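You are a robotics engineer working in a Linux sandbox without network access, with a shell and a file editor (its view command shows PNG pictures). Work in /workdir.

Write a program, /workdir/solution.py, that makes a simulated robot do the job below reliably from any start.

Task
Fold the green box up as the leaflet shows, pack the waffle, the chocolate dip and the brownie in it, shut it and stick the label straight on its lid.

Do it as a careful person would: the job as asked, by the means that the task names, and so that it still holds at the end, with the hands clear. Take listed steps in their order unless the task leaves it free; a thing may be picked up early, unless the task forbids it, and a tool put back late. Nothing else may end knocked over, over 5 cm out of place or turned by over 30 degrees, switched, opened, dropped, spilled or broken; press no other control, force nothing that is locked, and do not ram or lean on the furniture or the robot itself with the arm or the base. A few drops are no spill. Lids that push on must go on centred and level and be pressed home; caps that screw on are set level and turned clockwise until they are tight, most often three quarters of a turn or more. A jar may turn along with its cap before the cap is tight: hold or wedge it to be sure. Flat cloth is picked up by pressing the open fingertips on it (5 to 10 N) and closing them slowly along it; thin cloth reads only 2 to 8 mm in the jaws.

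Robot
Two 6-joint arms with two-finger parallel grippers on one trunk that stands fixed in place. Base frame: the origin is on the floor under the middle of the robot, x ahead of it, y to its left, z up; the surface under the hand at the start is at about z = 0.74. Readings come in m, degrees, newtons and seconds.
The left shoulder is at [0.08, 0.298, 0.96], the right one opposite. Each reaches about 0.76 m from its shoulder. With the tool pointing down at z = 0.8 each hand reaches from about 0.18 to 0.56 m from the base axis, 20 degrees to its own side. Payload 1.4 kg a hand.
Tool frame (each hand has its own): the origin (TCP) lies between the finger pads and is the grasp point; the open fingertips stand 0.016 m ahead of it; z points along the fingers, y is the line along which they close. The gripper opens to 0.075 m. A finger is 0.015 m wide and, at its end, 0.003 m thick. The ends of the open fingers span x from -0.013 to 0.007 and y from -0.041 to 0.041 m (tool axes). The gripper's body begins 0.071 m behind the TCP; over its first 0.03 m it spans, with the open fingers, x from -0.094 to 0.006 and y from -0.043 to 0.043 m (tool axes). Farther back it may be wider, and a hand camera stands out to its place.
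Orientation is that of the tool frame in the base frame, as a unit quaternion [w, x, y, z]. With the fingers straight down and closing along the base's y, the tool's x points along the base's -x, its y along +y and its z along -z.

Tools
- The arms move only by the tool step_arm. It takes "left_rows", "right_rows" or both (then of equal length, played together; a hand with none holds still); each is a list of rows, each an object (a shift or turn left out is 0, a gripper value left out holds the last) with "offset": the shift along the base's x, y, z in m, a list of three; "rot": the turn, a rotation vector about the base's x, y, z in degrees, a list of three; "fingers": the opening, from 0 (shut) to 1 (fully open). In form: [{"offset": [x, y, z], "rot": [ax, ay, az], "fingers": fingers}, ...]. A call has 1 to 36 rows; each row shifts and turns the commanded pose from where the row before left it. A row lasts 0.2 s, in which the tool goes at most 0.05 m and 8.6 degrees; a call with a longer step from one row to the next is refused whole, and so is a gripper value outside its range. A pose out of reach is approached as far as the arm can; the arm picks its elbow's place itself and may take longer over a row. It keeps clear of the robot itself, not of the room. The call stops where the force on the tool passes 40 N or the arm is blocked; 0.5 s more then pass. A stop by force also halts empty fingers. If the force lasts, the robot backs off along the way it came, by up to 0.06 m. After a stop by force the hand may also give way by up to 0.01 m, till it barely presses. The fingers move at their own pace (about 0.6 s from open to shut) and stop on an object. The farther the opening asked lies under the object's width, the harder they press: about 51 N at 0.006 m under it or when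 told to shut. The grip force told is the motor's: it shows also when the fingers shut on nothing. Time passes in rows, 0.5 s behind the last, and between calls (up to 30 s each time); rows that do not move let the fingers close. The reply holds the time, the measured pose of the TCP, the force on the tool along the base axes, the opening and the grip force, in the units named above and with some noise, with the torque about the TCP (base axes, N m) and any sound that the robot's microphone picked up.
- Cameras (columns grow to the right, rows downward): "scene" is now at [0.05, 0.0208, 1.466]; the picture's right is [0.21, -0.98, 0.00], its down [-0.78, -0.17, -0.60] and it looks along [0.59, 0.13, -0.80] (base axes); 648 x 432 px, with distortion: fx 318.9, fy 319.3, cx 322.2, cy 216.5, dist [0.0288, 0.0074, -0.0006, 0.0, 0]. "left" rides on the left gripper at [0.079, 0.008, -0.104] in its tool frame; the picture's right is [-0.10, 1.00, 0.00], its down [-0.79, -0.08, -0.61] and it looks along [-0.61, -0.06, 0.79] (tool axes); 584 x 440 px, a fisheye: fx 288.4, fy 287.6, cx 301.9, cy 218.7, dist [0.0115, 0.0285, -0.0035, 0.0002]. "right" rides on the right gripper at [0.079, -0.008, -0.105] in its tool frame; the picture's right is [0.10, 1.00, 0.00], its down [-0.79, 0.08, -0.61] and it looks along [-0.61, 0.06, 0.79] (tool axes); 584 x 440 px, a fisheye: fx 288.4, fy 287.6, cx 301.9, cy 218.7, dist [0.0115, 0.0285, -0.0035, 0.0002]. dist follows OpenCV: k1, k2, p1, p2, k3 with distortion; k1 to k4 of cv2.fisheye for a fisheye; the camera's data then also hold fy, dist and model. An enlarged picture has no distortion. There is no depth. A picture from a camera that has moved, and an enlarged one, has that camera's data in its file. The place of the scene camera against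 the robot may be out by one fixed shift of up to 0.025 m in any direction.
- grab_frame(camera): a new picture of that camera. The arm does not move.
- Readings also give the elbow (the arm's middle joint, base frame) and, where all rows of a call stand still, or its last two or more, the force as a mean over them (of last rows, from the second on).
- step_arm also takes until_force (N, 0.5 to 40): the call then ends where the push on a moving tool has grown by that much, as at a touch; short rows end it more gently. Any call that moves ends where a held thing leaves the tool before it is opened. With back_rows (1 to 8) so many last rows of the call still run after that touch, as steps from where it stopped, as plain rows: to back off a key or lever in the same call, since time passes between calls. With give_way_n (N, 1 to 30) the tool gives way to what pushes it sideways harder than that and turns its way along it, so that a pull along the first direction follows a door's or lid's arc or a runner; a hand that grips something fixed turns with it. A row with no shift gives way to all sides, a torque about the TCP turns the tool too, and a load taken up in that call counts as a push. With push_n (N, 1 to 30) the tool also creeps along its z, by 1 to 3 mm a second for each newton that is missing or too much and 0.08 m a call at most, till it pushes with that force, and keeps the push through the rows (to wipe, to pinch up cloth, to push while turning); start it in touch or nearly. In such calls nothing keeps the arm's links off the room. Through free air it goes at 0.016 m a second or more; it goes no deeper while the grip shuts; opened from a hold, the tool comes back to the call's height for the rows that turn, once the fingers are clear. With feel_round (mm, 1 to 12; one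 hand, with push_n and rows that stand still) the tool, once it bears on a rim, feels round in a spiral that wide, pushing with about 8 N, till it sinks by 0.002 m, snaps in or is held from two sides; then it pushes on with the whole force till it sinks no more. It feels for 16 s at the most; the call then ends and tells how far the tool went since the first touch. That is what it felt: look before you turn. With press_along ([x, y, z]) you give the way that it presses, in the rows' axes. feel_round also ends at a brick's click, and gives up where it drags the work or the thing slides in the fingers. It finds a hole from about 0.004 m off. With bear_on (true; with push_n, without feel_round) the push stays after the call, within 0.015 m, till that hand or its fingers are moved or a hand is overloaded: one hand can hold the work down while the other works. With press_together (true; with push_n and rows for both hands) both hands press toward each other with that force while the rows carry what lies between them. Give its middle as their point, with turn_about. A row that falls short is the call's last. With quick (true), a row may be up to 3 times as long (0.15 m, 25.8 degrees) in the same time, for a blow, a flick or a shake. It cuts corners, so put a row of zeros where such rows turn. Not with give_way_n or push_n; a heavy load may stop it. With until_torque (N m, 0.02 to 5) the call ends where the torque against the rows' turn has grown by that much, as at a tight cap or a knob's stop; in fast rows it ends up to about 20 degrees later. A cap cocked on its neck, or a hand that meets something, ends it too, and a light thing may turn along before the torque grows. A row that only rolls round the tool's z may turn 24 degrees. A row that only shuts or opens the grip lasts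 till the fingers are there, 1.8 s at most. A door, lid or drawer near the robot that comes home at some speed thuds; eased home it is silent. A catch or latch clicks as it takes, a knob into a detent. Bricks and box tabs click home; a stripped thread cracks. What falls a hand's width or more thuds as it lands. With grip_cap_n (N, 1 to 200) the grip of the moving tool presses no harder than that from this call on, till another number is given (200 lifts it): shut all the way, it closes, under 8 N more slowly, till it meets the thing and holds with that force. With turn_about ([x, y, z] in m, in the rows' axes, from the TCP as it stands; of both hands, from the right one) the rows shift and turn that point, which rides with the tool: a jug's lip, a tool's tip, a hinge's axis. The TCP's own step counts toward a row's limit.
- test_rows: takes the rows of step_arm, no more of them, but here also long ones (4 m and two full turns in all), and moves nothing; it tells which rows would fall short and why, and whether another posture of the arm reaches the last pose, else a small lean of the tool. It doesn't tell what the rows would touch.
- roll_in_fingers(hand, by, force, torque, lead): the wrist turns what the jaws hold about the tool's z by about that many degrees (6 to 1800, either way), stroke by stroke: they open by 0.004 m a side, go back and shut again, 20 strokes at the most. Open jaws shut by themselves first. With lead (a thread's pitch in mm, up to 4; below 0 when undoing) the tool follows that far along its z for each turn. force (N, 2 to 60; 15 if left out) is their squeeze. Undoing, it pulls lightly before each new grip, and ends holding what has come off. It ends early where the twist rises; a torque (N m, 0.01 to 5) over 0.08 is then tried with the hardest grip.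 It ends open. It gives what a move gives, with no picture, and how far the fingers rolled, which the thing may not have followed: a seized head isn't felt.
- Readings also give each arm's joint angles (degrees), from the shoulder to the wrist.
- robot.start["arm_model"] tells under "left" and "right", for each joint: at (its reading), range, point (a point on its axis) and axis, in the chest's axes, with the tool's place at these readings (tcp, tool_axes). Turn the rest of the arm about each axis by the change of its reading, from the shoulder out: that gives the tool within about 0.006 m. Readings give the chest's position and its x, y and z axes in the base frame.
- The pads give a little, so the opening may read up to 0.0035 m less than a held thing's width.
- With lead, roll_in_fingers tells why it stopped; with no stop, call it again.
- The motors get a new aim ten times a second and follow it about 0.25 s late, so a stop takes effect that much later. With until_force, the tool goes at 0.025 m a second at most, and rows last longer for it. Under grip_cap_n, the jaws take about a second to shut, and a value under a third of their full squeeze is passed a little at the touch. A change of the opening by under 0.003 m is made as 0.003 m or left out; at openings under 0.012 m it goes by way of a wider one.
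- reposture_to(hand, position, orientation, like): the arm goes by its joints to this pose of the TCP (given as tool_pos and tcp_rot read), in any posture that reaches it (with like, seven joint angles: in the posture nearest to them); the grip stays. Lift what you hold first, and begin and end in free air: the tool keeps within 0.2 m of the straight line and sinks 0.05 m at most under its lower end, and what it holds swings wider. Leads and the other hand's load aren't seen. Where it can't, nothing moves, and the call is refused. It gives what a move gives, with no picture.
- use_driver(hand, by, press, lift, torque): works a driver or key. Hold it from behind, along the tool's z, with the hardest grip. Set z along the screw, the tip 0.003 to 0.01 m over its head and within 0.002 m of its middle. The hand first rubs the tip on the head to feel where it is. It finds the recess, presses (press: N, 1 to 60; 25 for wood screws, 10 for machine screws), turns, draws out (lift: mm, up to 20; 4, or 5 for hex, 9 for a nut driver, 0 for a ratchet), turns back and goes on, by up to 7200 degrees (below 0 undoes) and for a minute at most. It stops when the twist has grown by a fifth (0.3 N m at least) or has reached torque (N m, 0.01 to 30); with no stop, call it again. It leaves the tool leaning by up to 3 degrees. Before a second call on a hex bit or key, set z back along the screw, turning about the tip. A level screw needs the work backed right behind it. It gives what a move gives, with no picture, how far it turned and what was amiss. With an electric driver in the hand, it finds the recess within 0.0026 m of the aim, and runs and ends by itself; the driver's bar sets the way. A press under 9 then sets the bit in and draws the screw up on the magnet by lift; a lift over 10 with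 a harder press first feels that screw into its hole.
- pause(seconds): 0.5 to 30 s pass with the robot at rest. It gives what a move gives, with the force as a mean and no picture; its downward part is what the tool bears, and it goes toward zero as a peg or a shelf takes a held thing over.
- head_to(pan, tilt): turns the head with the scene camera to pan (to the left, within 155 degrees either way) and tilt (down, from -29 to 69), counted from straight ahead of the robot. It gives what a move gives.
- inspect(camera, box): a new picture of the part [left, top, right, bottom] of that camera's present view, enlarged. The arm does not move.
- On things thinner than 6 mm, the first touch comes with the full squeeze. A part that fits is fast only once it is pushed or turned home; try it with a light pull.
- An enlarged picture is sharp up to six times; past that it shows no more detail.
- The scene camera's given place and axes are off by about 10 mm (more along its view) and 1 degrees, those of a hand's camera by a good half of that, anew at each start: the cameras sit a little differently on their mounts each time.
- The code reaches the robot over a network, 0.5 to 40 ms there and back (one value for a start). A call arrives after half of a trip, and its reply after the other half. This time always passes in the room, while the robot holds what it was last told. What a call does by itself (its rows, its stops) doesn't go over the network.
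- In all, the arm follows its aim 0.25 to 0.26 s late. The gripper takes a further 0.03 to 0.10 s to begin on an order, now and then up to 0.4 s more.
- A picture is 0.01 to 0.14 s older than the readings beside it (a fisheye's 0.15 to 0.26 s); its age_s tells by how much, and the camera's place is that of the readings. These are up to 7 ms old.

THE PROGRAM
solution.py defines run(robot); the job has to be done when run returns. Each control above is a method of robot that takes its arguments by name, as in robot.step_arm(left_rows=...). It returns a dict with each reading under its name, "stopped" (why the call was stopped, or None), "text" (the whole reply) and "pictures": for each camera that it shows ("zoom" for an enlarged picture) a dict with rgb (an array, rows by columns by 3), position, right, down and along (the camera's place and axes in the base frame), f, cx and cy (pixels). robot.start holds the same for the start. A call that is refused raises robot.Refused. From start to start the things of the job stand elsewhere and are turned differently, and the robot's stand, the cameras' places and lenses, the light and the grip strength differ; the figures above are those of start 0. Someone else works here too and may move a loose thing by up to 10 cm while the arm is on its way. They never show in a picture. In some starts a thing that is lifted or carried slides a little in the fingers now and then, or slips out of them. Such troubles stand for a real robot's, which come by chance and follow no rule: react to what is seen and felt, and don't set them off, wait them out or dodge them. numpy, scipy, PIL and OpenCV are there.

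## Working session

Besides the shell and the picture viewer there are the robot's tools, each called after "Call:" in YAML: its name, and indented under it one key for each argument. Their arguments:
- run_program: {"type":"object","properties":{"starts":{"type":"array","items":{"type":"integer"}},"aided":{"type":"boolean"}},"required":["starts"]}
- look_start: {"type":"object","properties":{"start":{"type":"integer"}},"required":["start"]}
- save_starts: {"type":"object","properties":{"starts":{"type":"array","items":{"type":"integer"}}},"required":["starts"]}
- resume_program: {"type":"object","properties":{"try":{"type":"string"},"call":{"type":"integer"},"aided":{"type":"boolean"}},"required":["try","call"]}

Start 0 reads:
t: 0.0
left_tool_pos: [0.2794, 0.2818, 0.9532]
left_tcp_rot: [0.003, 0.001, 1.0, 0.004]
left_wrist_force: [0.1, 0.3, -0.2]
left_ft_torque: [0.01, -0.01, 0.0]
left_grip_width: 0.075
left_grasp_force: 0.1
left_joint angles: [4.3, -1.6, 0.0, 112.2, 69.1, 90.5, 4.1]
left_elbow: [0.072, 0.299, 1.224]
right_tool_pos: [0.3128, -0.3606, 0.9494]
right_tcp_rot: [-0.009, 0.006, 1.0, -0.004]
right_wrist_force: [0.1, 0.6, -0.1]
right_ft_torque: [0.0, 0.02, -0.02]
right_grip_width: 0.075
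right_grasp_force: 0.1
right_joint angles: [-11.3, 7.9, 0.0, 103.3, 69.7, 90.6, -10.6]
right_elbow: [0.1149, -0.311, 1.221]
chest position: [-0.0001, 0.0001, 0.9599]
chest axes: [[1.0, 0.0, 0.0], [0.0, 1.0, 0.0], [0.0, 0.0, 1.0]]
head pan, tilt: [12.2, 53.0]
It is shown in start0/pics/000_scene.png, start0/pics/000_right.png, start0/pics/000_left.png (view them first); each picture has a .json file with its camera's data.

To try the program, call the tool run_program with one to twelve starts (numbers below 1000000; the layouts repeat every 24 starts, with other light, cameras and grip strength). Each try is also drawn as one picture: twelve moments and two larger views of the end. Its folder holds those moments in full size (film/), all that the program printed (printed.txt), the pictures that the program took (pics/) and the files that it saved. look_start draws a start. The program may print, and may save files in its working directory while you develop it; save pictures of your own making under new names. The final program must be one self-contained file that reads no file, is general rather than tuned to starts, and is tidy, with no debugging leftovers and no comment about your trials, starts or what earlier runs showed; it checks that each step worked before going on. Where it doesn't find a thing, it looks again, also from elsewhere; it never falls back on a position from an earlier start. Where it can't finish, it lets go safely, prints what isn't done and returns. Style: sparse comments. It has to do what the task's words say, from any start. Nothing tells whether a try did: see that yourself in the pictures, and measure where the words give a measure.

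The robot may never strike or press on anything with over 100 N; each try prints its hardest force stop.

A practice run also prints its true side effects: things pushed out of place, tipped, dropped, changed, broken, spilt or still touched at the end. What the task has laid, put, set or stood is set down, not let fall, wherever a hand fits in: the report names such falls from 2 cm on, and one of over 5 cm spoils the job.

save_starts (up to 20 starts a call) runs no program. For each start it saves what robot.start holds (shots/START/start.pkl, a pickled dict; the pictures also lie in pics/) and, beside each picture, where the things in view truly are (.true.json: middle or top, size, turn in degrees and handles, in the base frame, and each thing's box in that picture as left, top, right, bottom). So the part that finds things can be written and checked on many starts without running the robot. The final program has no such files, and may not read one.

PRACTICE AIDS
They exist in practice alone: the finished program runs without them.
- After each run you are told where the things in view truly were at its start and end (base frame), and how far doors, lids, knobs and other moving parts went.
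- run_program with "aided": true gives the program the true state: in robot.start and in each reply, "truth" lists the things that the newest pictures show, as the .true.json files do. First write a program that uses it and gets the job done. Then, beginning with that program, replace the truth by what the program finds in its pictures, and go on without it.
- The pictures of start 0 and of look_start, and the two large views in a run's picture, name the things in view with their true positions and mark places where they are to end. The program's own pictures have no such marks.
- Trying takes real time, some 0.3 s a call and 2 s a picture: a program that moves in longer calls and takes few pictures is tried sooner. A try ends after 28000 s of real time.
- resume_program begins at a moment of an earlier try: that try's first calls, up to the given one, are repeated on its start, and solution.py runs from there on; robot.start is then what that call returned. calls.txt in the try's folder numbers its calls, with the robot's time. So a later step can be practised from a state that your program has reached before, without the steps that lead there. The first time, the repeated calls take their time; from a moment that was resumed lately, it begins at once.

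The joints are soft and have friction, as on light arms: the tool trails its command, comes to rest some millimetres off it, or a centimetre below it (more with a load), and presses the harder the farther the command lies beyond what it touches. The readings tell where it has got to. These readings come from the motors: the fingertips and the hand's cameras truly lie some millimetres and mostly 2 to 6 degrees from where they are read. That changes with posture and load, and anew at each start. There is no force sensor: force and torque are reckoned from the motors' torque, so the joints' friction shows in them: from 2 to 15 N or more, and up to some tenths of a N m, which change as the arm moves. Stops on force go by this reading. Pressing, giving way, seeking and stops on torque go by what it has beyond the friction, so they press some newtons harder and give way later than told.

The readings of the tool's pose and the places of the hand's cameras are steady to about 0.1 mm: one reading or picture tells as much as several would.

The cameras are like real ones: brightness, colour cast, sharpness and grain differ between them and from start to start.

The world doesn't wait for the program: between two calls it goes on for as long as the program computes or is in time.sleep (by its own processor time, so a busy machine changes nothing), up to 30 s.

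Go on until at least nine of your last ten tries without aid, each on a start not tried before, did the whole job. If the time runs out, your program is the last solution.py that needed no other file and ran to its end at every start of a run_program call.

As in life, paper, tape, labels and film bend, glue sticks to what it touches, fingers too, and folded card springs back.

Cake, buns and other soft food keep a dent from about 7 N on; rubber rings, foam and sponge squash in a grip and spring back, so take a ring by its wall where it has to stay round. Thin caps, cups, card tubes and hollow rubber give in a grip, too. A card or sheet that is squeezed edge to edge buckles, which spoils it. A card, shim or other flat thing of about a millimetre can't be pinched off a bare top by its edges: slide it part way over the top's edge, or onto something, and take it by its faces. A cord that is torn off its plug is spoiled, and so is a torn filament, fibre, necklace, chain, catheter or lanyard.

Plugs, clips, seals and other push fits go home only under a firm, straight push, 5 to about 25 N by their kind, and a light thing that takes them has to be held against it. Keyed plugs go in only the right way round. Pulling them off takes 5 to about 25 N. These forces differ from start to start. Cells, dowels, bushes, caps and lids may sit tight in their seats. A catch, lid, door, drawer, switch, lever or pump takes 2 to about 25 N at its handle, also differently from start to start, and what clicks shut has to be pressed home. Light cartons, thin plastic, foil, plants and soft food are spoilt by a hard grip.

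```bash
cd /workdir; ls -laR . | head -50; cat start0/pics/*.json; nproc; free -g; python3 -c "import cv2, scipy, numpy, sys; print(cv2.__version__, scipy.__version__, numpy.__version__, sys.version)"
```

```text
.:
total 16
drwxr-xr-x  4 agent agent 4096 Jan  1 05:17 .
drwxr-xr-x 22 root  root  4096 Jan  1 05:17 ..
drwxr-xr-x  2 agent agent 4096 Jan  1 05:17 pics
drwxr-xr-x  3 agent agent 4096 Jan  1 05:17 start0

./pics:
total 8
drwxr-xr-x 2 agent agent 4096 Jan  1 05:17 .
drwxr-xr-x 4 agent agent 4096 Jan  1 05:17 ..

./start0:
total 12
drwxr-xr-x 3 agent agent 4096 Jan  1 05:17 .
drwxr-xr-x 4 agent agent 4096 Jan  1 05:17 ..
drwxr-xr-x 2 agent agent 4096 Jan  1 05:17 pics

./start0/pics:
total 1172
drwxr-xr-x 2 agent agent   4096 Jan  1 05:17 .
drwxr-xr-x 3 agent agent   4096 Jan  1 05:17 ..
-rw-r--r-- 1 agent agent    274 Jan  1  1970 000_left.json
-rw-r--r-- 1 agent agent 332455 Jan  1  1970 000_left.png
-rw-r--r-- 1 agent agent    275 Jan  1  1970 000_right.json
-rw-r--r-- 1 agent agent 377114 Jan  1  1970 000_right.png
-rw-r--r-- 1 agent agent    268 Jan  1  1970 000_scene.json
-rw-r--r-- 1 agent agent 462617 Jan  1  1970 000_scene.png
{"position": [0.2002, 0.2886, 1.0579], "right": [0.0998, 0.9949, 0.0084], "down": [0.7832, -0.0838, 0.616], "along": [0.6136, -0.0548, -0.7877], "f": 288.4, "cx": 301.9, "cy": 218.7, "fy": 287.6, "dist": [0.0115, 0.0285, -0.0035, 0.0002], "model": "fisheye", "age_s": 0.215}{"position": [0.2352, -0.3656, 1.0567], "right": [-0.0859, 0.9963, -0.006], "down": [0.7976, 0.0724, 0.5989], "along": [0.5971, 0.0467, -0.8008], "f": 288.4, "cx": 301.9, "cy": 218.7, "fy": 287.6, "dist": [0.0115, 0.0285, -0.0035, 0.0002], "model": "fisheye", "age_s": 0.226}{"position": [0.05, 0.0208, 1.466], "right": [0.2115, -0.9774, 0.0], "down": [-0.781, -0.169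, -0.6012], "along": [0.5876, 0.1272, -0.7991], "f": 318.9, "cx": 322.2, "cy": 216.5, "fy": 319.3, "dist": [0.0288, 0.0074, -0.0006, 0.0, 0], "model": "radial", "age_s": 0.136}2
               total        used        free      shared  buff/cache   available
Mem:               3           0           3           0           0           3
Swap:              0           0           0
4.12.0 1.16.1 2.3.5 3.13.15 (main, Aug  5 2026, 12:25:43) [GCC 15.3.0]
```

View /workdir/start0/pics/000_scene.png

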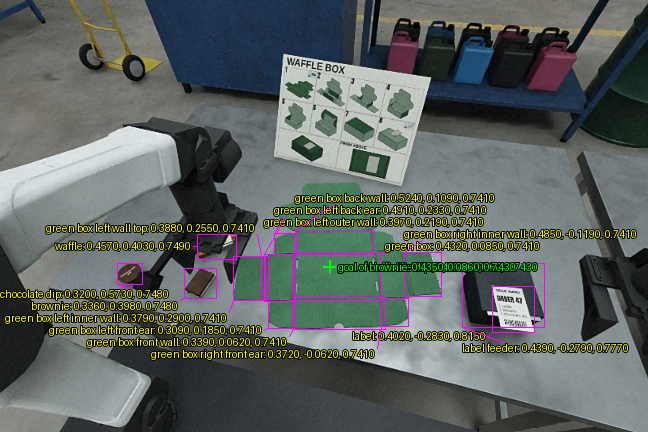

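View /workdir/start0/pics/000_right.png

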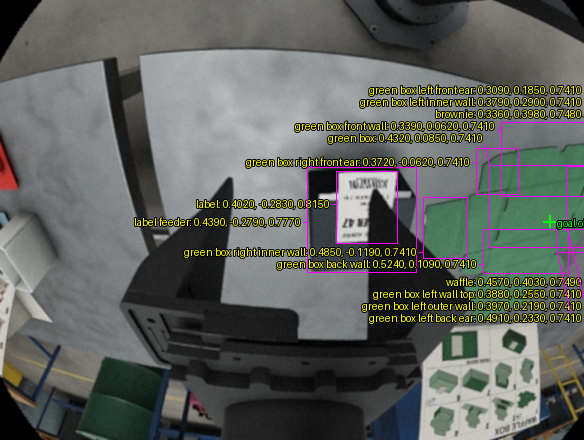

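View /workdir/start0/pics/000_left.png

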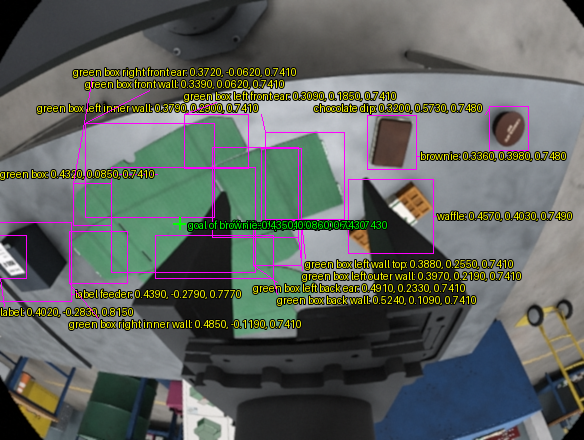

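Call:
save_starts:
  starts: [0,1,2,3,4,5,6,7,8,9,10,11]

```text
shots/0: start.pkl, pics/000_scene.true.json, pics/000_right.true.json, pics/000_left.true.json
shots/1: start.pkl, pics/000_scene.true.json, pics/000_right.true.json, pics/000_left.true.json
shots/2: start.pkl, pics/000_scene.true.json, pics/000_right.true.json, pics/000_left.true.json
shots/3: start.pkl, pics/000_scene.true.json, pics/000_right.true.json, pics/000_left.true.json
shots/4: start.pkl, pics/000_scene.true.json, pics/000_right.true.json, pics/000_left.true.json
shots/5: start.pkl, pics/000_scene.true.json, pics/000_right.true.json, pics/000_left.true.json
shots/6: start.pkl, pics/000_scene.true.json, pics/000_right.true.json, pics/000_left.true.json
shots/7: start.pkl, pics/000_scene.true.json, pics/000_right.true.json, pics/000_left.true.json
shots/8: start.pkl, pics/000_scene.true.json, pics/000_right.true.json, pics/000_left.true.json
shots/9: start.pkl, pics/000_scene.true.json, pics/000_right.true.json, pics/000_left.true.json
shots/10: start.pkl, pics/000_scene.true.json, pics/000_right.true.json, pics/000_left.true.json
shots/11: start.pkl, pics/000_scene.true.json, pics/000_right.true.json, pics/000_left.true.json
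```

```bash
cd /workdir; ls -R shots/0; cat shots/0/pics/000_scene.true.json; python3 -c "
import pickle
d=pickle.load(open('shots/0/start.pkl','rb'))
for k,v in d.items():
    if k=='pictures':
        for c,p in v.items(): print(c,{a:(b.shape if hasattr(b,'shape') else b) for a,b in p.items()})
    else: print(k,':',v)
"
```

```text
shots/0:
pics
start.pkl

shots/0/pics:
000_left.json
000_left.png
000_left.true.json
000_right.json
000_right.png
000_right.true.json
000_scene.json
000_scene.png
000_scene.true.json
{"time_s": 0.0, "things": [{"name": "green box", "centre": [0.432, 0.085, 0.741], "size": [0.206, 0.123, 0.003], "yaw": -76.0, "tilt": 0, "foot_top_z": [0.74, 0.743], "box": [293, 252, 381, 300]}, {"name": "waffle", "centre": [0.457, 0.403, 0.749], "size": [0.12, 0.056, 0.018], "yaw": 129.0, "tilt": 0, "foot_top_z": [0.74, 0.758], "box": [197, 234, 236, 259]}, {"name": "green box inside", "top": [0.435, 0.086, 0.743], "size": [0.162, 0.096], "yaw": -76.0}, {"name": "chocolate dip", "centre": [0.32, 0.573, 0.748], "size": [0.052, 0.052, 0.017], "yaw": -28.0, "tilt": 0, "foot_top_z": [0.74, 0.757], "box": [117, 263, 142, 284]}, {"name": "brownie", "centre": [0.336, 0.398, 0.748], "size": [0.065, 0.045, 0.016], "yaw": 170.0, "tilt": 0, "foot_top_z": [0.74, 0.756], "box": [184, 268, 216, 298]}, {"name": "label", "centre": [0.402, -0.283, 0.815], "size": [0.06, 0.09, 0.0], "yaw": -84.0, "tilt": 0, "foot_top_z": [0.814, 0.816], "box": [492, 286, 534, 332]}, {"name": "label feeder", "centre": [0.439, -0.279, 0.777], "size": [0.12, 0.118, 0.075], "yaw": -84.0, "tilt": 0, "foot_top_z": [0.74, 0.815], "box": [462, 263, 544, 327]}, {"name": "green box left inner wall", "centre": [0.379, 0.29, 0.741], "handles": [[0.372, 0.315, 0.741]], "moves": "turns", "axis": [0.97, 0.25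, 0.0], "pivot": [0.387, 0.258, 0.741], "now": 0.0, "shut_open": [90.0, 0.0], "box": [233, 256, 265, 300]}, {"name": "green box left front ear", "centre": [0.309, 0.185, 0.741], "handles": [[0.307, 0.208, 0.741]], "moves": "turns", "axis": [0.97, 0.25, 0.0], "pivot": [0.313, 0.158, 0.741], "now": -0.0, "shut_open": [90.0, 0.0], "box": [268, 301, 295, 328]}, {"name": "green box left wall top", "centre": [0.388, 0.255, 0.741], "moves": "turns", "axis": [0.97, 0.25, 0.0], "pivot": [0.389, 0.251, 0.741], "now": 0.0, "shut_open": [90.0, 0.0], "box": [261, 256, 268, 299]}, {"name": "green box left outer wall", "centre": [0.397, 0.219, 0.741], "moves": "turns", "axis": [0.97, 0.25, 0.0], "pivot": [0.406, 0.185, 0.741], "now": 0.0, "shut_open": [90.0, 0.0], "box": [264, 254, 295, 301]}, {"name": "green box left back ear", "centre": [0.491, 0.233, 0.741], "handles": [[0.482, 0.253, 0.741]], "moves": "turns", "axis": [0.97, 0.25, 0.0], "pivot": [0.5, 0.206, 0.741], "now": 0.0, "shut_open": [90.0, 0.0], "box": [274, 233, 296, 254]}, {"name": "green box front wall", "centre": [0.339, 0.062, 0.741], "moves": "turns", "axis": [-0.25, 0.97, 0.0], "pivot": [0.372, 0.07, 0.741], "now": 0.0, "shut_open": [90.0, 0.0], "box": [293, 297, 385, 329]}, {"name": "green box right inner wall", "centre": [0.485, -0.119, 0.741], "handles": [[0.491, -0.144, 0.741]], "moves": "turns", "axis": [-0.97, -0.25, 0.0], "pivot": [0.476, -0.087, 0.741], "now": 0.0, "shut_open": [90.0, 0.0], "box": [404, 252, 441, 296]}, {"name": "green box back wall", "centre": [0.524, 0.109, 0.741], "moves": "turns", "axis": [0.25, -0.97, 0.0], "pivot": [0.491, 0.101, 0.741], "now": -0.0, "shut_open": [90.0, 0.0], "box": [295, 230, 373, 254]}, {"name": "green box right front ear", "centre": [0.372, -0.062, 0.741], "handles":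 [[0.382, -0.082, 0.741]], "moves": "turns", "axis": [-0.97, -0.25, 0.0], "pivot": [0.363, -0.035, 0.741], "now": -0.0, "shut_open": [90.0, 0.0], "box": [381, 298, 408, 326]}]}stopped : None
text : t: 0.0
left_tool_pos: [0.2794, 0.2818, 0.9532]
left_tcp_rot: [0.003, 0.001, 1.0, 0.004]
left_wrist_force: [0.1, 0.3, -0.2]
left_ft_torque: [0.01, -0.01, 0.0]
left_grip_width: 0.075
left_grasp_force: 0.1
left_joint angles: [4.3, -1.6, 0.0, 112.2, 69.1, 90.5, 4.1]
left_elbow: [0.072, 0.299, 1.224]
right_tool_pos: [0.3128, -0.3606, 0.9494]
right_tcp_rot: [-0.009, 0.006, 1.0, -0.004]
right_wrist_force: [0.1, 0.6, -0.1]
right_ft_torque: [0.0, 0.02, -0.02]
right_grip_width: 0.075
right_grasp_force: 0.1
right_joint angles: [-11.3, 7.9, 0.0, 103.3, 69.7, 90.6, -10.6]
right_elbow: [0.1149, -0.311, 1.221]
chest position: [-0.0001, 0.0001, 0.9599]
chest axes: [[1.0, 0.0, 0.0], [0.0, 1.0, 0.0], [0.0, 0.0, 1.0]]
head pan, tilt: [12.2, 53.0]
t : 0.0
left_tool_pos : [0.2794, 0.2818, 0.9532]
left_tcp_rot : [0.003, 0.001, 1.0, 0.004]
left_wrist_force : [0.1, 0.3, -0.2]
left_ft_torque : [0.01, -0.01, 0.0]
left_grip_width : 0.075
left_grasp_force : 0.1
left_joint angles : [4.3, -1.6, 0.0, 112.2, 69.1, 90.5, 4.1]
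left_elbow : [0.072, 0.299, 1.224]
right_tool_pos : [0.3128, -0.3606, 0.9494]
right_tcp_rot : [-0.009, 0.006, 1.0, -0.004]
right_wrist_force : [0.1, 0.6, -0.1]
right_ft_torque : [0.0, 0.02, -0.02]
right_grip_width : 0.075
right_grasp_force : 0.1
right_joint angles : [-11.3, 7.9, 0.0, 103.3, 69.7, 90.6, -10.6]
right_elbow : [0.1149, -0.311, 1.221]
chest position : [-0.0001, 0.0001, 0.9599]
chest axes : [[1.0, 0.0, 0.0], [0.0, 1.0, 0.0], [0.0, 0.0, 1.0]]
head pan, tilt : [12.2, 53.0]
scene {'position': (3,), 'right': (3,), 'down': (3,), 'along': (3,), 'f': 318.9, 'cx': 322.2, 'cy': 216.5, 'fy': 319.3, 'dist': (5,), 'model': 'radial', 'age_s': 0.136, 'rgb': (432, 648, 3)}
right {'position': (3,), 'right': (3,), 'down': (3,), 'along': (3,), 'f': 288.4, 'cx': 301.9, 'cy': 218.7, 'fy': 287.6, 'dist': (4,), 'model': 'fisheye', 'age_s': 0.226, 'rgb': (440, 584, 3)}
left {'position': (3,), 'right': (3,), 'down': (3,), 'along': (3,), 'f': 288.4, 'cx': 301.9, 'cy': 218.7, 'fy': 287.6, 'dist': (4,), 'model': 'fisheye', 'age_s': 0.215, 'rgb': (440, 584, 3)}
arm_model : {'left': {'at': [4.28, -1.63, 0.0, 112.22, 69.15, 90.5, 4.13], 'range': [[-148.0, 173.0], [-88.0, 118.0], [0.0, 0.0], [2.0, 175.0], [-88.0, 88.0], [2.0, 178.0], [-118.0, 118.0]], 'point': [[0.06, 0.3, -0.0409], [0.0799, 0.2985, 0.0], [0.0799, 0.2985, 0.0], [0.0725, 0.299, 0.2639], [0.3222, 0.2803, 0.2339], [0.3619, 0.2774, 0.1601], [0.3227, 0.2806, 0.1246]], 'axis': [[0.0, 0.0, -1.0], [0.0747, 0.9972, 0.0], [0.0, 0.0, 0.0], [0.0747, 0.9972, 0.0], [0.0747, 0.9972, 0.0], [0.9972, -0.0747, 0.0045], [-0.0052, -0.0084, 1.0]], 'slides': [False, False, False, False, False, False, False], 'tcp': [0.2794, 0.2818, -0.0066], 'tool_axes': [[-1.0, 0.0026, -0.0051], [0.0026, 1.0, 0.0084], [0.0052, 0.0084, -1.0]]}, 'right': {'at': [-11.33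, 7.91, 0.0, 103.26, 69.69, 90.58, -10.64], 'range': [[-148.0, 173.0], [-88.0, 118.0], [0.0, 0.0], [2.0, 175.0], [-88.0, 88.0], [2.0, 178.0], [-118.0, 118.0]], 'point': [[0.06, -0.3, -0.0409], [0.0796, -0.3039, 0.0], [0.0796, -0.3039, 0.0], [0.1153, -0.311, 0.2615], [0.3605, -0.3602, 0.229], [0.3981, -0.3678, 0.1544], [0.3588, -0.3603, 0.1197]], 'axis': [[0.0, 0.0, 1.0], [0.1965, 0.9805, 0.0], [0.0, 0.0, 0.0], [0.1965, 0.9805, 0.0], [0.1965, 0.9805, 0.0], [-0.9804, 0.1965, 0.015], [-0.0167, -0.007, -0.9998]], 'slides': [False, False, False, False, False, False, False], 'tcp': [0.3127, -0.3606, -0.0106], 'tool_axes': [[-0.9998, 0.0121, 0.0166], [0.012, 0.9999, -0.0072], [-0.0167, -0.007, -0.9998]]}}
```

Call:
save_starts:
  starts: [12,13,14,15,16,17,18,19,20,21,22,23]

```text
shots/12: start.pkl, pics/000_scene.true.json, pics/000_right.true.json, pics/000_left.true.json
shots/13: start.pkl, pics/000_scene.true.json, pics/000_right.true.json, pics/000_left.true.json
shots/14: start.pkl, pics/000_scene.true.json, pics/000_right.true.json, pics/000_left.true.json
shots/15: start.pkl, pics/000_scene.true.json, pics/000_right.true.json, pics/000_left.true.json
shots/16: start.pkl, pics/000_scene.true.json, pics/000_right.true.json, pics/000_left.true.json
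shots/17: start.pkl, pics/000_scene.true.json, pics/000_right.true.json, pics/000_left.true.json
shots/18: start.pkl, pics/000_scene.true.json, pics/000_right.true.json, pics/000_left.true.json
shots/19: start.pkl, pics/000_scene.true.json, pics/000_right.true.json, pics/000_left.true.json
shots/20: start.pkl, pics/000_scene.true.json, pics/000_right.true.json, pics/000_left.true.json
shots/21: start.pkl, pics/000_scene.true.json, pics/000_right.true.json, pics/000_left.true.json
shots/22: start.pkl, pics/000_scene.true.json, pics/000_right.true.json, pics/000_left.true.json
shots/23: start.pkl, pics/000_scene.true.json, pics/000_right.true.json, pics/000_left.true.json
```

```bash
cd /workdir; mkdir -p tmp; python3 -c "
import pickle, cv2, numpy as np
ims=[]
for s in range(24):
    d=pickle.load(open(f'shots/{s}/start.pkl','rb'))
    im=d['pictures']['scene']['rgb'][:,:,::-1].copy()
    im=cv2.resize(im,(648,432))
    cv2.putText(im,str(s),(5,25),0,0.9,(0,255,255),2)
    ims.append(im)
for k in range(2):
    g=np.vstack([np.hstack(ims[k*12+r*3:k*12+r*3+3]) for r in range(4)])
    cv2.imwrite(f'tmp/ov{k}.jpg',g,[1,90])
import json
for s in range(24):
    T={}
    for c in ['scene','left','right']:
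        for t in json.load(open(f'shots/{s}/pics/000_{c}.true.json'))['things']: T[t['name']]=t
    print(s, ' | '.join(f\"{n[:7]} {T[n]['centre']} {T[n]['yaw']:.0f}\" for n in ['green box','waffle','chocolate dip','brownie','label'] if n in T))
    print('     sizes', [T[n]['size'] for n in ['green box','waffle','chocolate dip','brownie','label','label feeder'] if n in T], [n for n in T if not n.startswith('green') and n not in ['waffle','chocolate dip','brownie','label','label feeder']])
"
```

```text
0 green b [0.432, 0.085, 0.741] -76 | waffle [0.457, 0.403, 0.749] 129 | chocola [0.32, 0.573, 0.748] -28 | brownie [0.336, 0.398, 0.748] 170 | label [0.402, -0.283, 0.815] -84
     sizes [[0.206, 0.123, 0.003], [0.12, 0.056, 0.018], [0.052, 0.052, 0.017], [0.065, 0.045, 0.016], [0.06, 0.09, 0.0], [0.12, 0.118, 0.075]] []
1 green b [0.412, 0.06, 0.741] -147 | waffle [0.518, 0.432, 0.749] 133 | chocola [0.34, 0.303, 0.748] 6 | brownie [0.26, 0.512, 0.748] -56 | label [0.467, -0.302, 0.815] -122
     sizes [[0.206, 0.123, 0.003], [0.12, 0.056, 0.018], [0.052, 0.052, 0.017], [0.065, 0.045, 0.016], [0.06, 0.09, 0.0], [0.12, 0.118, 0.075]] []
2 green b [0.404, -0.057, 0.741] -89 | waffle [0.737, 0.215, 0.749] 39 | chocola [0.379, 0.241, 0.748] -14 | brownie [0.619, 0.247, 0.748] 58 | label [0.387, -0.423, 0.815] -121
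     sizes [[0.206, 0.123, 0.003], [0.12, 0.056, 0.018], [0.052, 0.052, 0.017], [0.065, 0.045, 0.016], [0.06, 0.09, 0.0], [0.12, 0.118, 0.075]] []
3 green b [0.322, 0.001, 0.741] -81 | waffle [0.607, 0.261, 0.749] -84 | chocola [0.375, 0.326, 0.748] -84 | brownie [0.274, 0.312, 0.748] 22 | label [0.316, -0.376, 0.815] -101
     sizes [[0.206, 0.123, 0.003], [0.12, 0.056, 0.018], [0.052, 0.052, 0.017], [0.065, 0.045, 0.016], [0.06, 0.09, 0.0]] []
4 green b [0.465, -0.068, 0.741] -49 | waffle [0.615, 0.276, 0.749] -153 | chocola [0.406, 0.312, 0.748] 69 | brownie [0.42, 0.2, 0.748] 177 | label [0.491, -0.455, 0.815] -99
     sizes [[0.206, 0.123, 0.003], [0.12, 0.056, 0.018], [0.052, 0.052, 0.017], [0.065, 0.045, 0.016], [0.06, 0.09, 0.0], [0.12, 0.118, 0.075]] []
5 green b [0.42, 0.042, 0.741] -87 | waffle [0.511, 0.356, 0.749] 88 | chocola [0.608, 0.376, 0.748] 37 | brownie [0.407, 0.443, 0.748] 129 | label [0.521, -0.252, 0.815] -119
     sizes [[0.206, 0.123, 0.003], [0.12, 0.056, 0.018], [0.052, 0.052, 0.017], [0.065, 0.045, 0.016], [0.06, 0.09, 0.0]] []
6 green b [0.464, 0.207, 0.741] 160 | waffle [0.487, 0.477, 0.749] 83 | chocola [0.34, 0.428, 0.748] -86 | brownie [0.276, 0.526, 0.748] -27 | label [0.31, -0.199, 0.815] -95
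     sizes [[0.206, 0.123, 0.003], [0.12, 0.056, 0.018], [0.052, 0.052, 0.017], [0.065, 0.045, 0.016], [0.06, 0.09, 0.0], [0.12, 0.118, 0.075]] []
7 green b [0.425, 0.117, 0.741] -94 | waffle [0.759, 0.313, 0.749] 55 | chocola [0.424, 0.485, 0.748] -162 | brownie [0.576, 0.411, 0.748] 15 | label [0.537, -0.223, 0.815] -90
     sizes [[0.206, 0.123, 0.003], [0.12, 0.056, 0.018], [0.052, 0.052, 0.017], [0.065, 0.045, 0.016], [0.06, 0.09, 0.0]] []
8 green b [0.393, -0.035, 0.741] -96 | waffle [0.613, 0.253, 0.749] 59 | chocola [0.513, 0.387, 0.748] 101 | brownie [0.4, 0.296, 0.748] 111 | label [0.363, -0.458, 0.815] -65
     sizes [[0.206, 0.123, 0.003], [0.12, 0.056, 0.018], [0.052, 0.052, 0.017], [0.065, 0.045, 0.016], [0.06, 0.09, 0.0]] []
9 green b [0.397, -0.025, 0.741] -87 | waffle [0.607, 0.253, 0.749] -78 | chocola [0.5, 0.401, 0.748] 154 | brownie [0.375, 0.326, 0.748] -4 | label [0.546, -0.444, 0.815] -97
     sizes [[0.206, 0.123, 0.003], [0.12, 0.056, 0.018], [0.052, 0.052, 0.017], [0.065, 0.045, 0.016], [0.06, 0.09, 0.0]] []
10 green b [0.471, 0.067, 0.741] -149 | waffle [0.503, 0.398, 0.749] -54 | chocola [0.256, 0.273, 0.748] -82 | brownie [0.369, 0.347, 0.748] -104 | label [0.292, -0.34, 0.815] -125
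     sizes [[0.206, 0.123, 0.003], [0.12, 0.056, 0.018], [0.052, 0.052, 0.017], [0.065, 0.045, 0.016], [0.06, 0.09, 0.0], [0.12, 0.118, 0.075]] []
11 green b [0.448, -0.016, 0.741] -63 | waffle [0.581, 0.381, 0.749] -44 | chocola [0.414, 0.352, 0.748] -133 | brownie [0.294, 0.272, 0.748] -159 | label [0.438, -0.421, 0.815] -57
     sizes [[0.206, 0.123, 0.003], [0.12, 0.056, 0.018], [0.052, 0.052, 0.017], [0.065, 0.045, 0.016], [0.06, 0.09, 0.0]] []
12 green b [0.416, -0.099, 0.741] -109 | waffle [0.456, 0.343, 0.749] 160 | chocola [0.369, 0.178, 0.748] 71 | brownie [0.471, 0.228, 0.748] -139 | label [0.6, -0.385, 0.815] -108
     sizes [[0.206, 0.123, 0.003], [0.12, 0.056, 0.018], [0.052, 0.052, 0.017], [0.065, 0.045, 0.016], [0.06, 0.09, 0.0]] []
13 green b [0.551, 0.025, 0.741] 59 | waffle [0.537, 0.402, 0.749] -91 | chocola [0.41, 0.321, 0.748] 25 | label [0.44, -0.296, 0.815] -92
     sizes [[0.206, 0.123, 0.003], [0.12, 0.056, 0.018], [0.052, 0.052, 0.017], [0.06, 0.09, 0.0]] []
14 green b [0.504, -0.05, 0.741] 31 | waffle [0.531, 0.29, 0.749] 174 | chocola [0.48, 0.394, 0.748] -39 | brownie [0.372, 0.419, 0.748] 159 | label [0.413, -0.37, 0.815] -90
     sizes [[0.206, 0.123, 0.003], [0.12, 0.056, 0.018], [0.052, 0.052, 0.017], [0.065, 0.045, 0.016], [0.06, 0.09, 0.0], [0.12, 0.118, 0.075]] []
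15 green b [0.461, -0.039, 0.741] -118 | waffle [0.745, 0.226, 0.749] 78 | chocola [0.415, 0.287, 0.748] -85 | brownie [0.294, 0.381, 0.748] 167 | label [0.388, -0.398, 0.815] -96
     sizes [[0.206, 0.123, 0.003], [0.12, 0.056, 0.018], [0.052, 0.052, 0.017], [0.065, 0.045, 0.016], [0.06, 0.09, 0.0], [0.12, 0.118, 0.075]] []
16 green b [0.481, 0.034, 0.741] -150 | waffle [0.568, 0.347, 0.749] -28 | chocola [0.375, 0.432, 0.748] 8 | brownie [0.316, 0.316, 0.748] 173 | label [0.313, -0.264, 0.815] -103
     sizes [[0.206, 0.123, 0.003], [0.12, 0.056, 0.018], [0.052, 0.052, 0.017], [0.065, 0.045, 0.016], [0.06, 0.09, 0.0], [0.12, 0.118, 0.075]] []
17 green b [0.479, -0.018, 0.741] -134 | waffle [0.573, 0.286, 0.749] 78 | chocola [0.322, 0.403, 0.748] 96 | brownie [0.45, 0.238, 0.748] 65 | label [0.484, -0.41, 0.815] -121
     sizes [[0.206, 0.123, 0.003], [0.12, 0.056, 0.018], [0.052, 0.052, 0.017], [0.065, 0.045, 0.016], [0.06, 0.09, 0.0]] []
18 green b [0.403, 0.075, 0.741] -122 | waffle [0.64, 0.273, 0.749] -68 | chocola [0.495, 0.377, 0.748] 37 | brownie [0.392, 0.342, 0.748] 45 | label [0.479, -0.347, 0.815] -115
     sizes [[0.206, 0.123, 0.003], [0.12, 0.056, 0.018], [0.052, 0.052, 0.017], [0.065, 0.045, 0.016], [0.06, 0.09, 0.0]] []
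19 green b [0.455, -0.081, 0.741] -119 | waffle [0.627, 0.272, 0.749] 133 | chocola [0.495, 0.284, 0.748] 61 | brownie [0.396, 0.412, 0.748] 42 | label [0.522, -0.446, 0.815] -98
     sizes [[0.206, 0.123, 0.003], [0.12, 0.056, 0.018], [0.052, 0.052, 0.017], [0.065, 0.045, 0.016], [0.06, 0.09, 0.0]] []
20 green b [0.415, 0.036, 0.741] -92 | waffle [0.603, 0.291, 0.749] -44 | chocola [0.418, 0.469, 0.748] -27 | brownie [0.407, 0.344, 0.748] 55 | label [0.425, -0.359, 0.815] -114
     sizes [[0.206, 0.123, 0.003], [0.12, 0.056, 0.018], [0.052, 0.052, 0.017], [0.065, 0.045, 0.016], [0.06, 0.09, 0.0]] []
21 green b [0.441, -0.03, 0.741] -90 | waffle [0.589, 0.225, 0.749] 52 | chocola [0.644, 0.346, 0.748] 47 | brownie [0.511, 0.361, 0.748] 21 | label [0.632, -0.367, 0.815] -75
     sizes [[0.206, 0.123, 0.003], [0.12, 0.056, 0.018], [0.052, 0.052, 0.017], [0.065, 0.045, 0.016], [0.06, 0.09, 0.0]] []
22 green b [0.455, -0.012, 0.741] -149 | waffle [0.585, 0.254, 0.749] 130 | chocola [0.43, 0.383, 0.748] -61 | brownie [0.332, 0.295, 0.748] -67 | label [0.341, -0.365, 0.815] -90
     sizes [[0.206, 0.123, 0.003], [0.12, 0.056, 0.018], [0.052, 0.052, 0.017], [0.065, 0.045, 0.016], [0.06, 0.09, 0.0], [0.12, 0.118, 0.075]] []
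23 green b [0.541, -0.011, 0.741] 115 | waffle [0.723, 0.314, 0.749] 55 | chocola [0.428, 0.489, 0.748] 120 | brownie [0.464, 0.333, 0.748] 28 | label [0.384, -0.311, 0.815] -74
     sizes [[0.206, 0.123, 0.003], [0.12, 0.056, 0.018], [0.052, 0.052, 0.017], [0.065, 0.045, 0.016], [0.06, 0.09, 0.0], [0.12, 0.118, 0.075]] []
```

View /workdir/tmp/ov0.jpg

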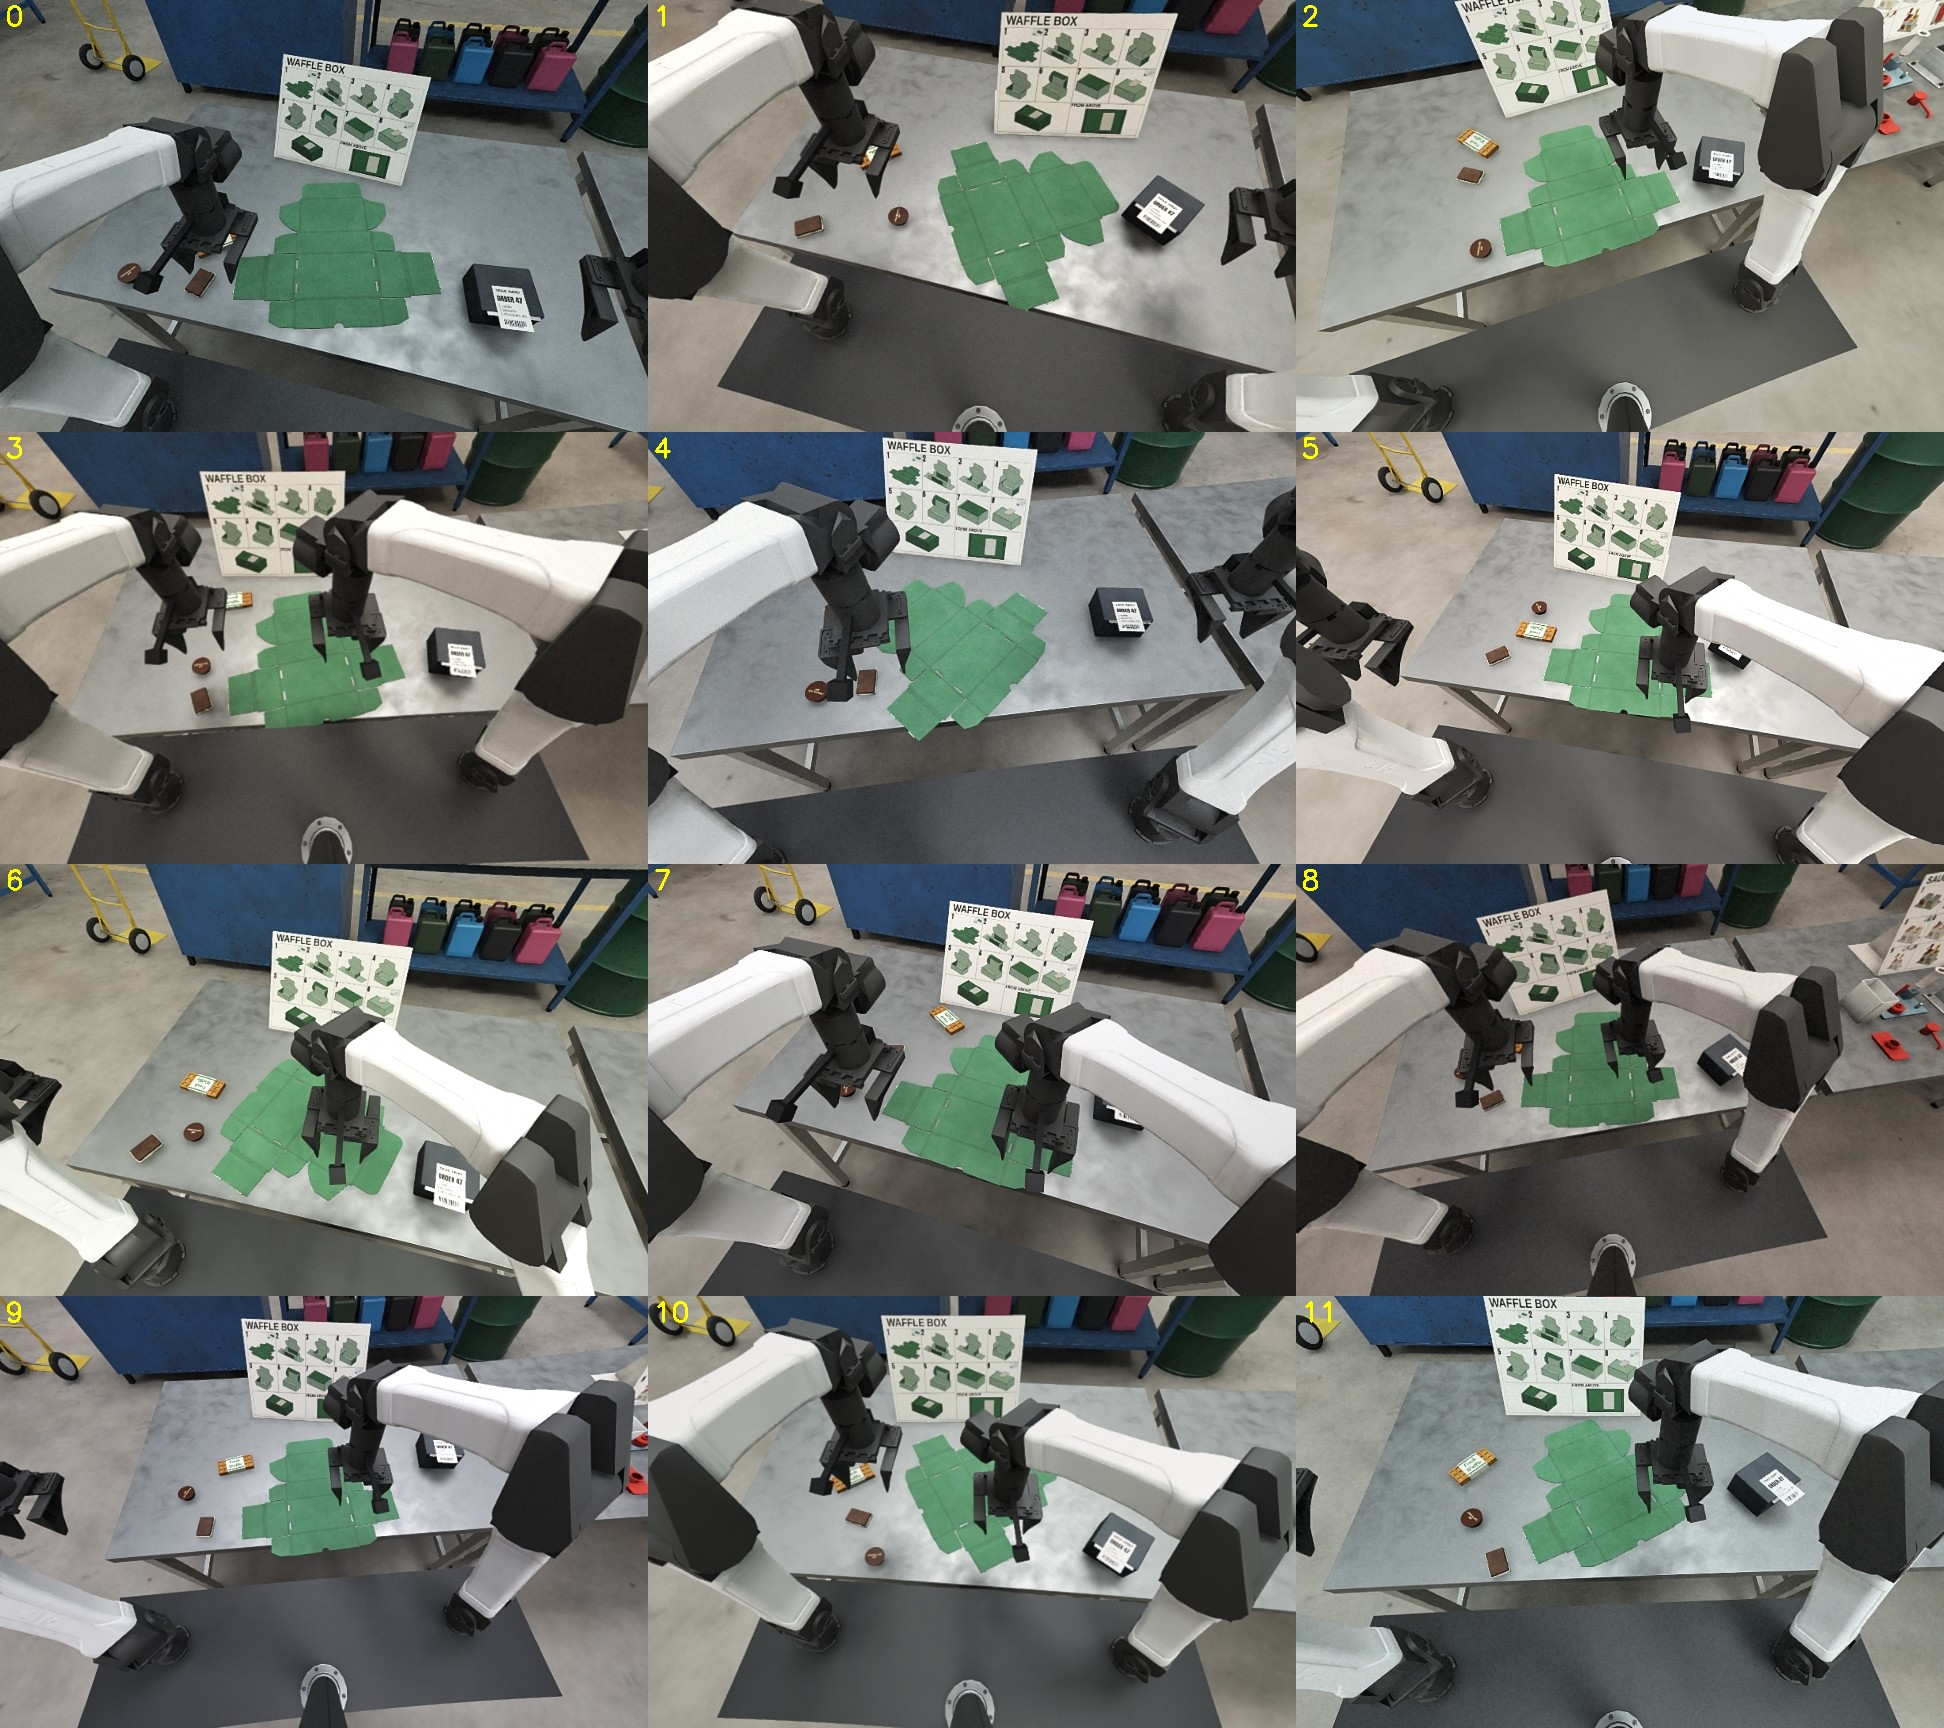

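View /workdir/tmp/ov1.jpg

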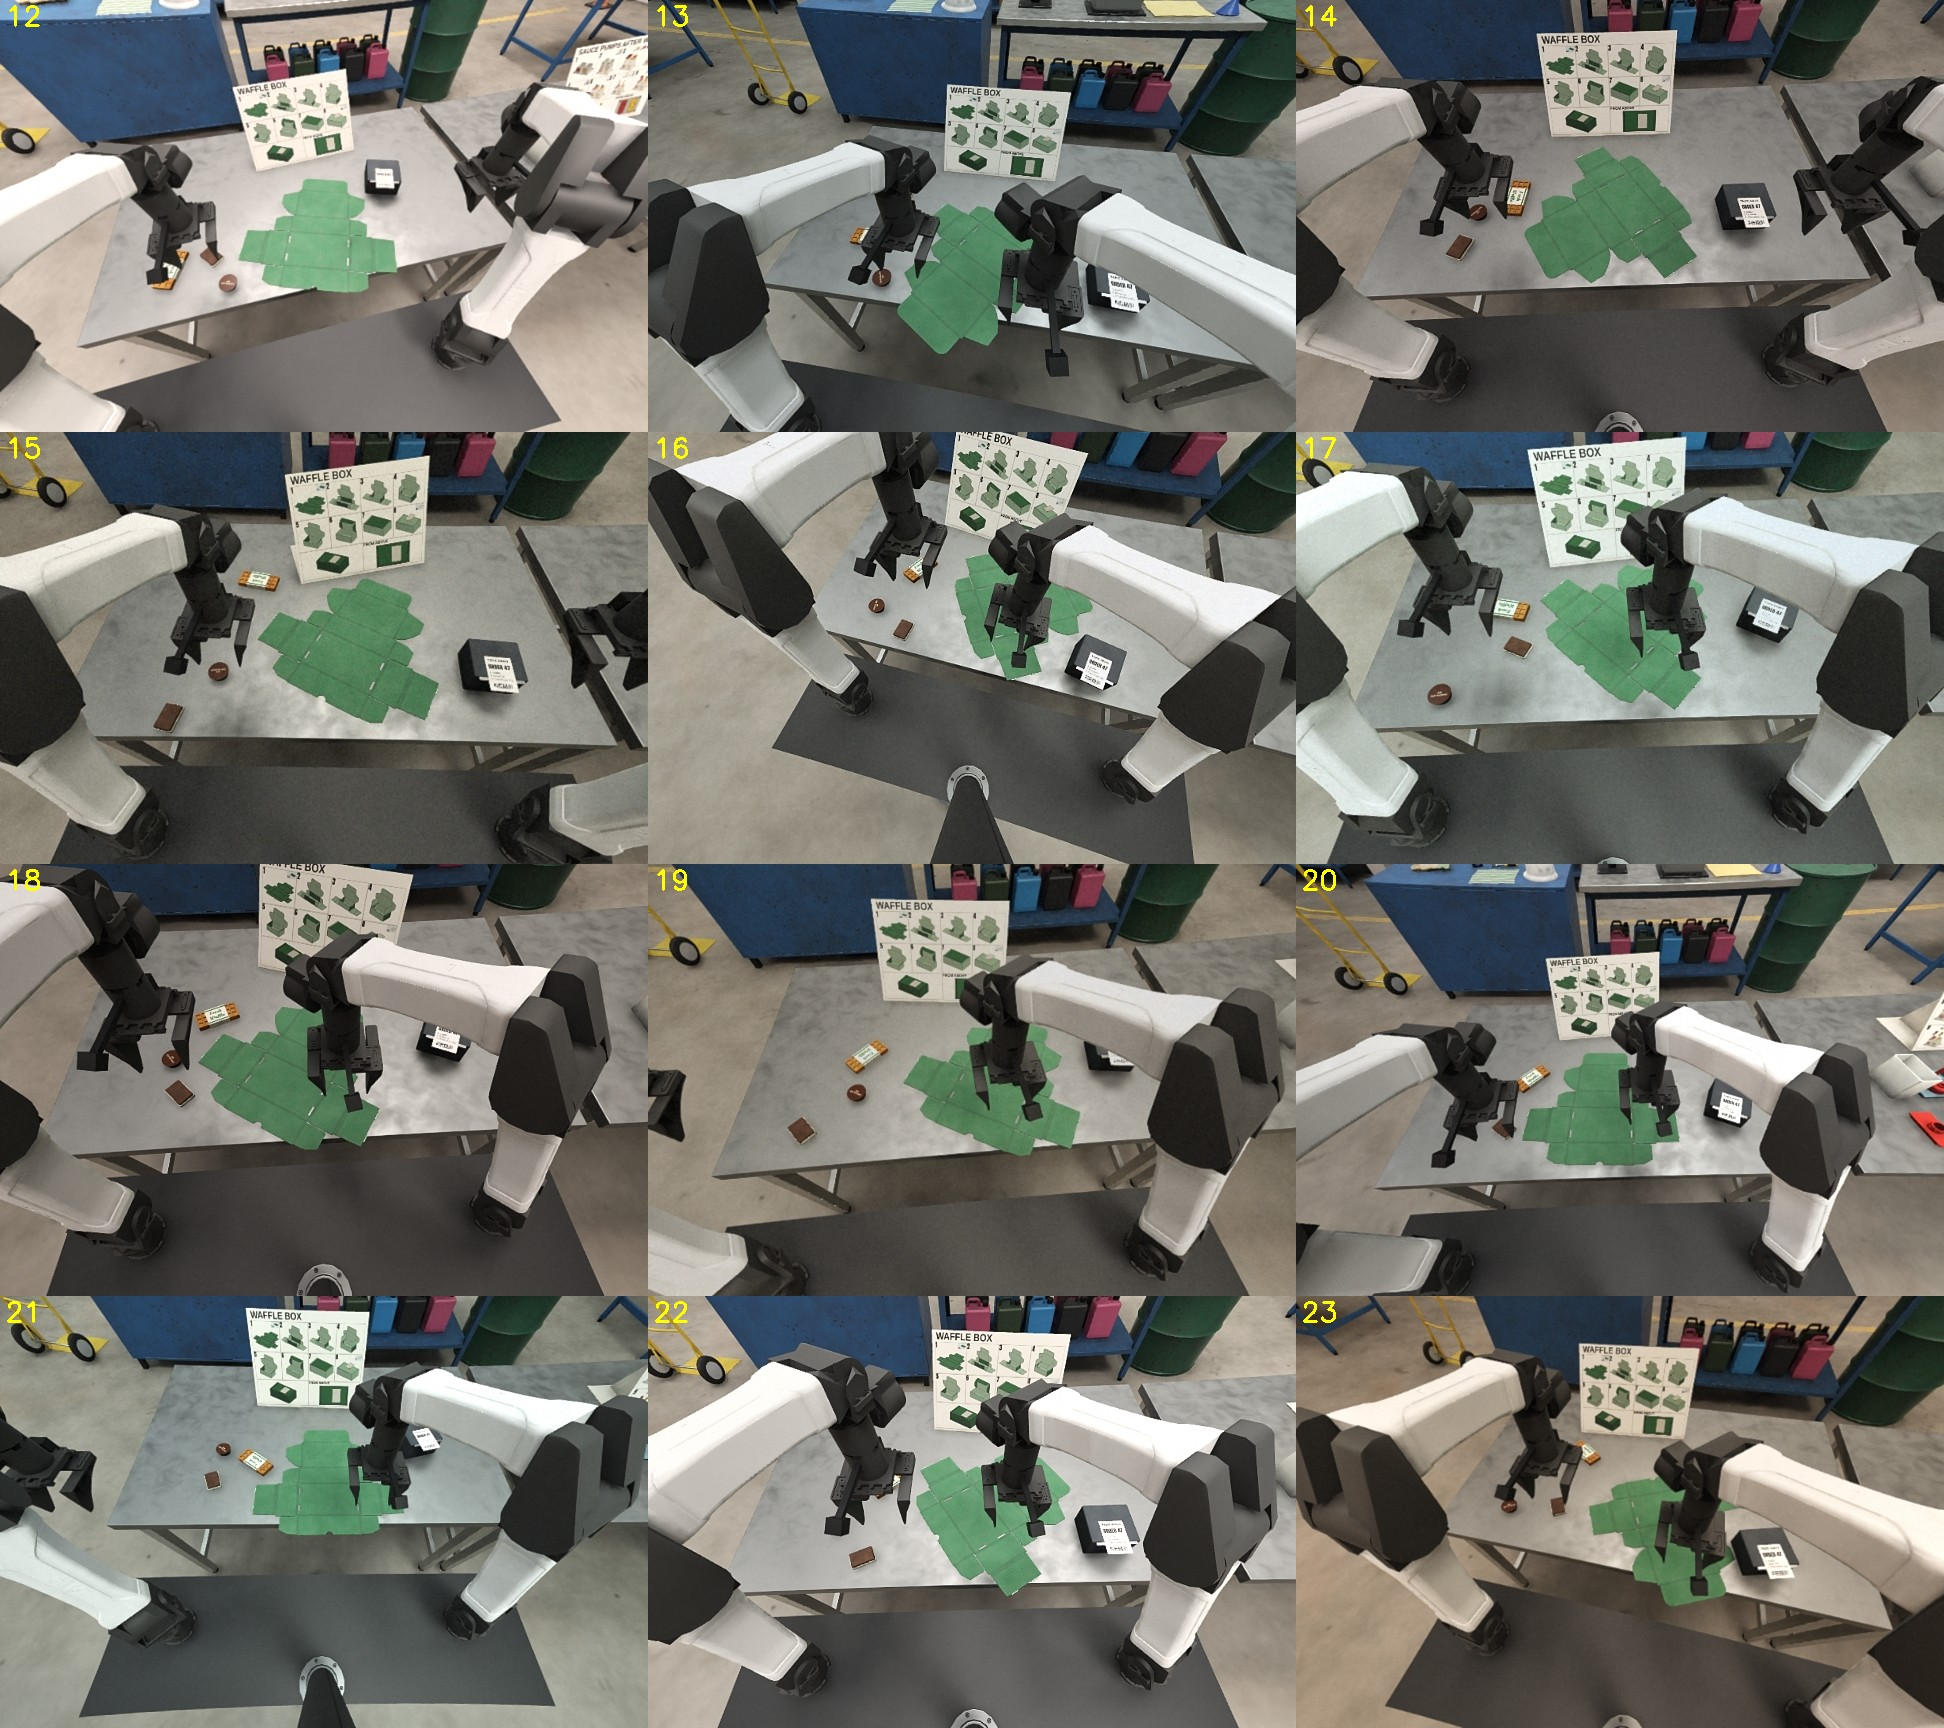

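```bash
cd /workdir; cat > solution.py <<'EOF'
import numpy as np, pickle, cv2
def run(robot):
    print([m for m in dir(robot) if not m.startswith('_')])
    for t in robot.start.get('truth',[]): print(t)
    for name,box in [('leaf',[270,45,440,195]),('leaf1',[275,60,365,125]),('leaf2',[345,65,435,130]),('leaf3',[272,95,362,160]),('leaf4',[335,105,425,185]),('blank',[225,175,445,335]),('blankL',[228,240,328,335]),('blankR',[350,240,450,335]),('blankB',[270,175,400,262]),('feed',[455,255,555,340])]:
        r=robot.inspect(camera='scene',box=box)
        p=r['pictures']['zoom']
        print(name,{a:(b.shape if a=='rgb' else b) for a,b in p.items()})
        cv2.imwrite(name+'.png',p['rgb'][:,:,::-1])
    print(r['text'])
    r=robot.step_arm(left_rows=[{"offset":[0,0,0.02]}])
    print(r['text']); print(r.keys(), r['pictures'].keys())
    print(r.get('truth'))
    r=robot.test_rows(left_rows=[{"offset":[0.5,0,0.02]}])
    print(r)
EOF
```

```text
(no output)
```

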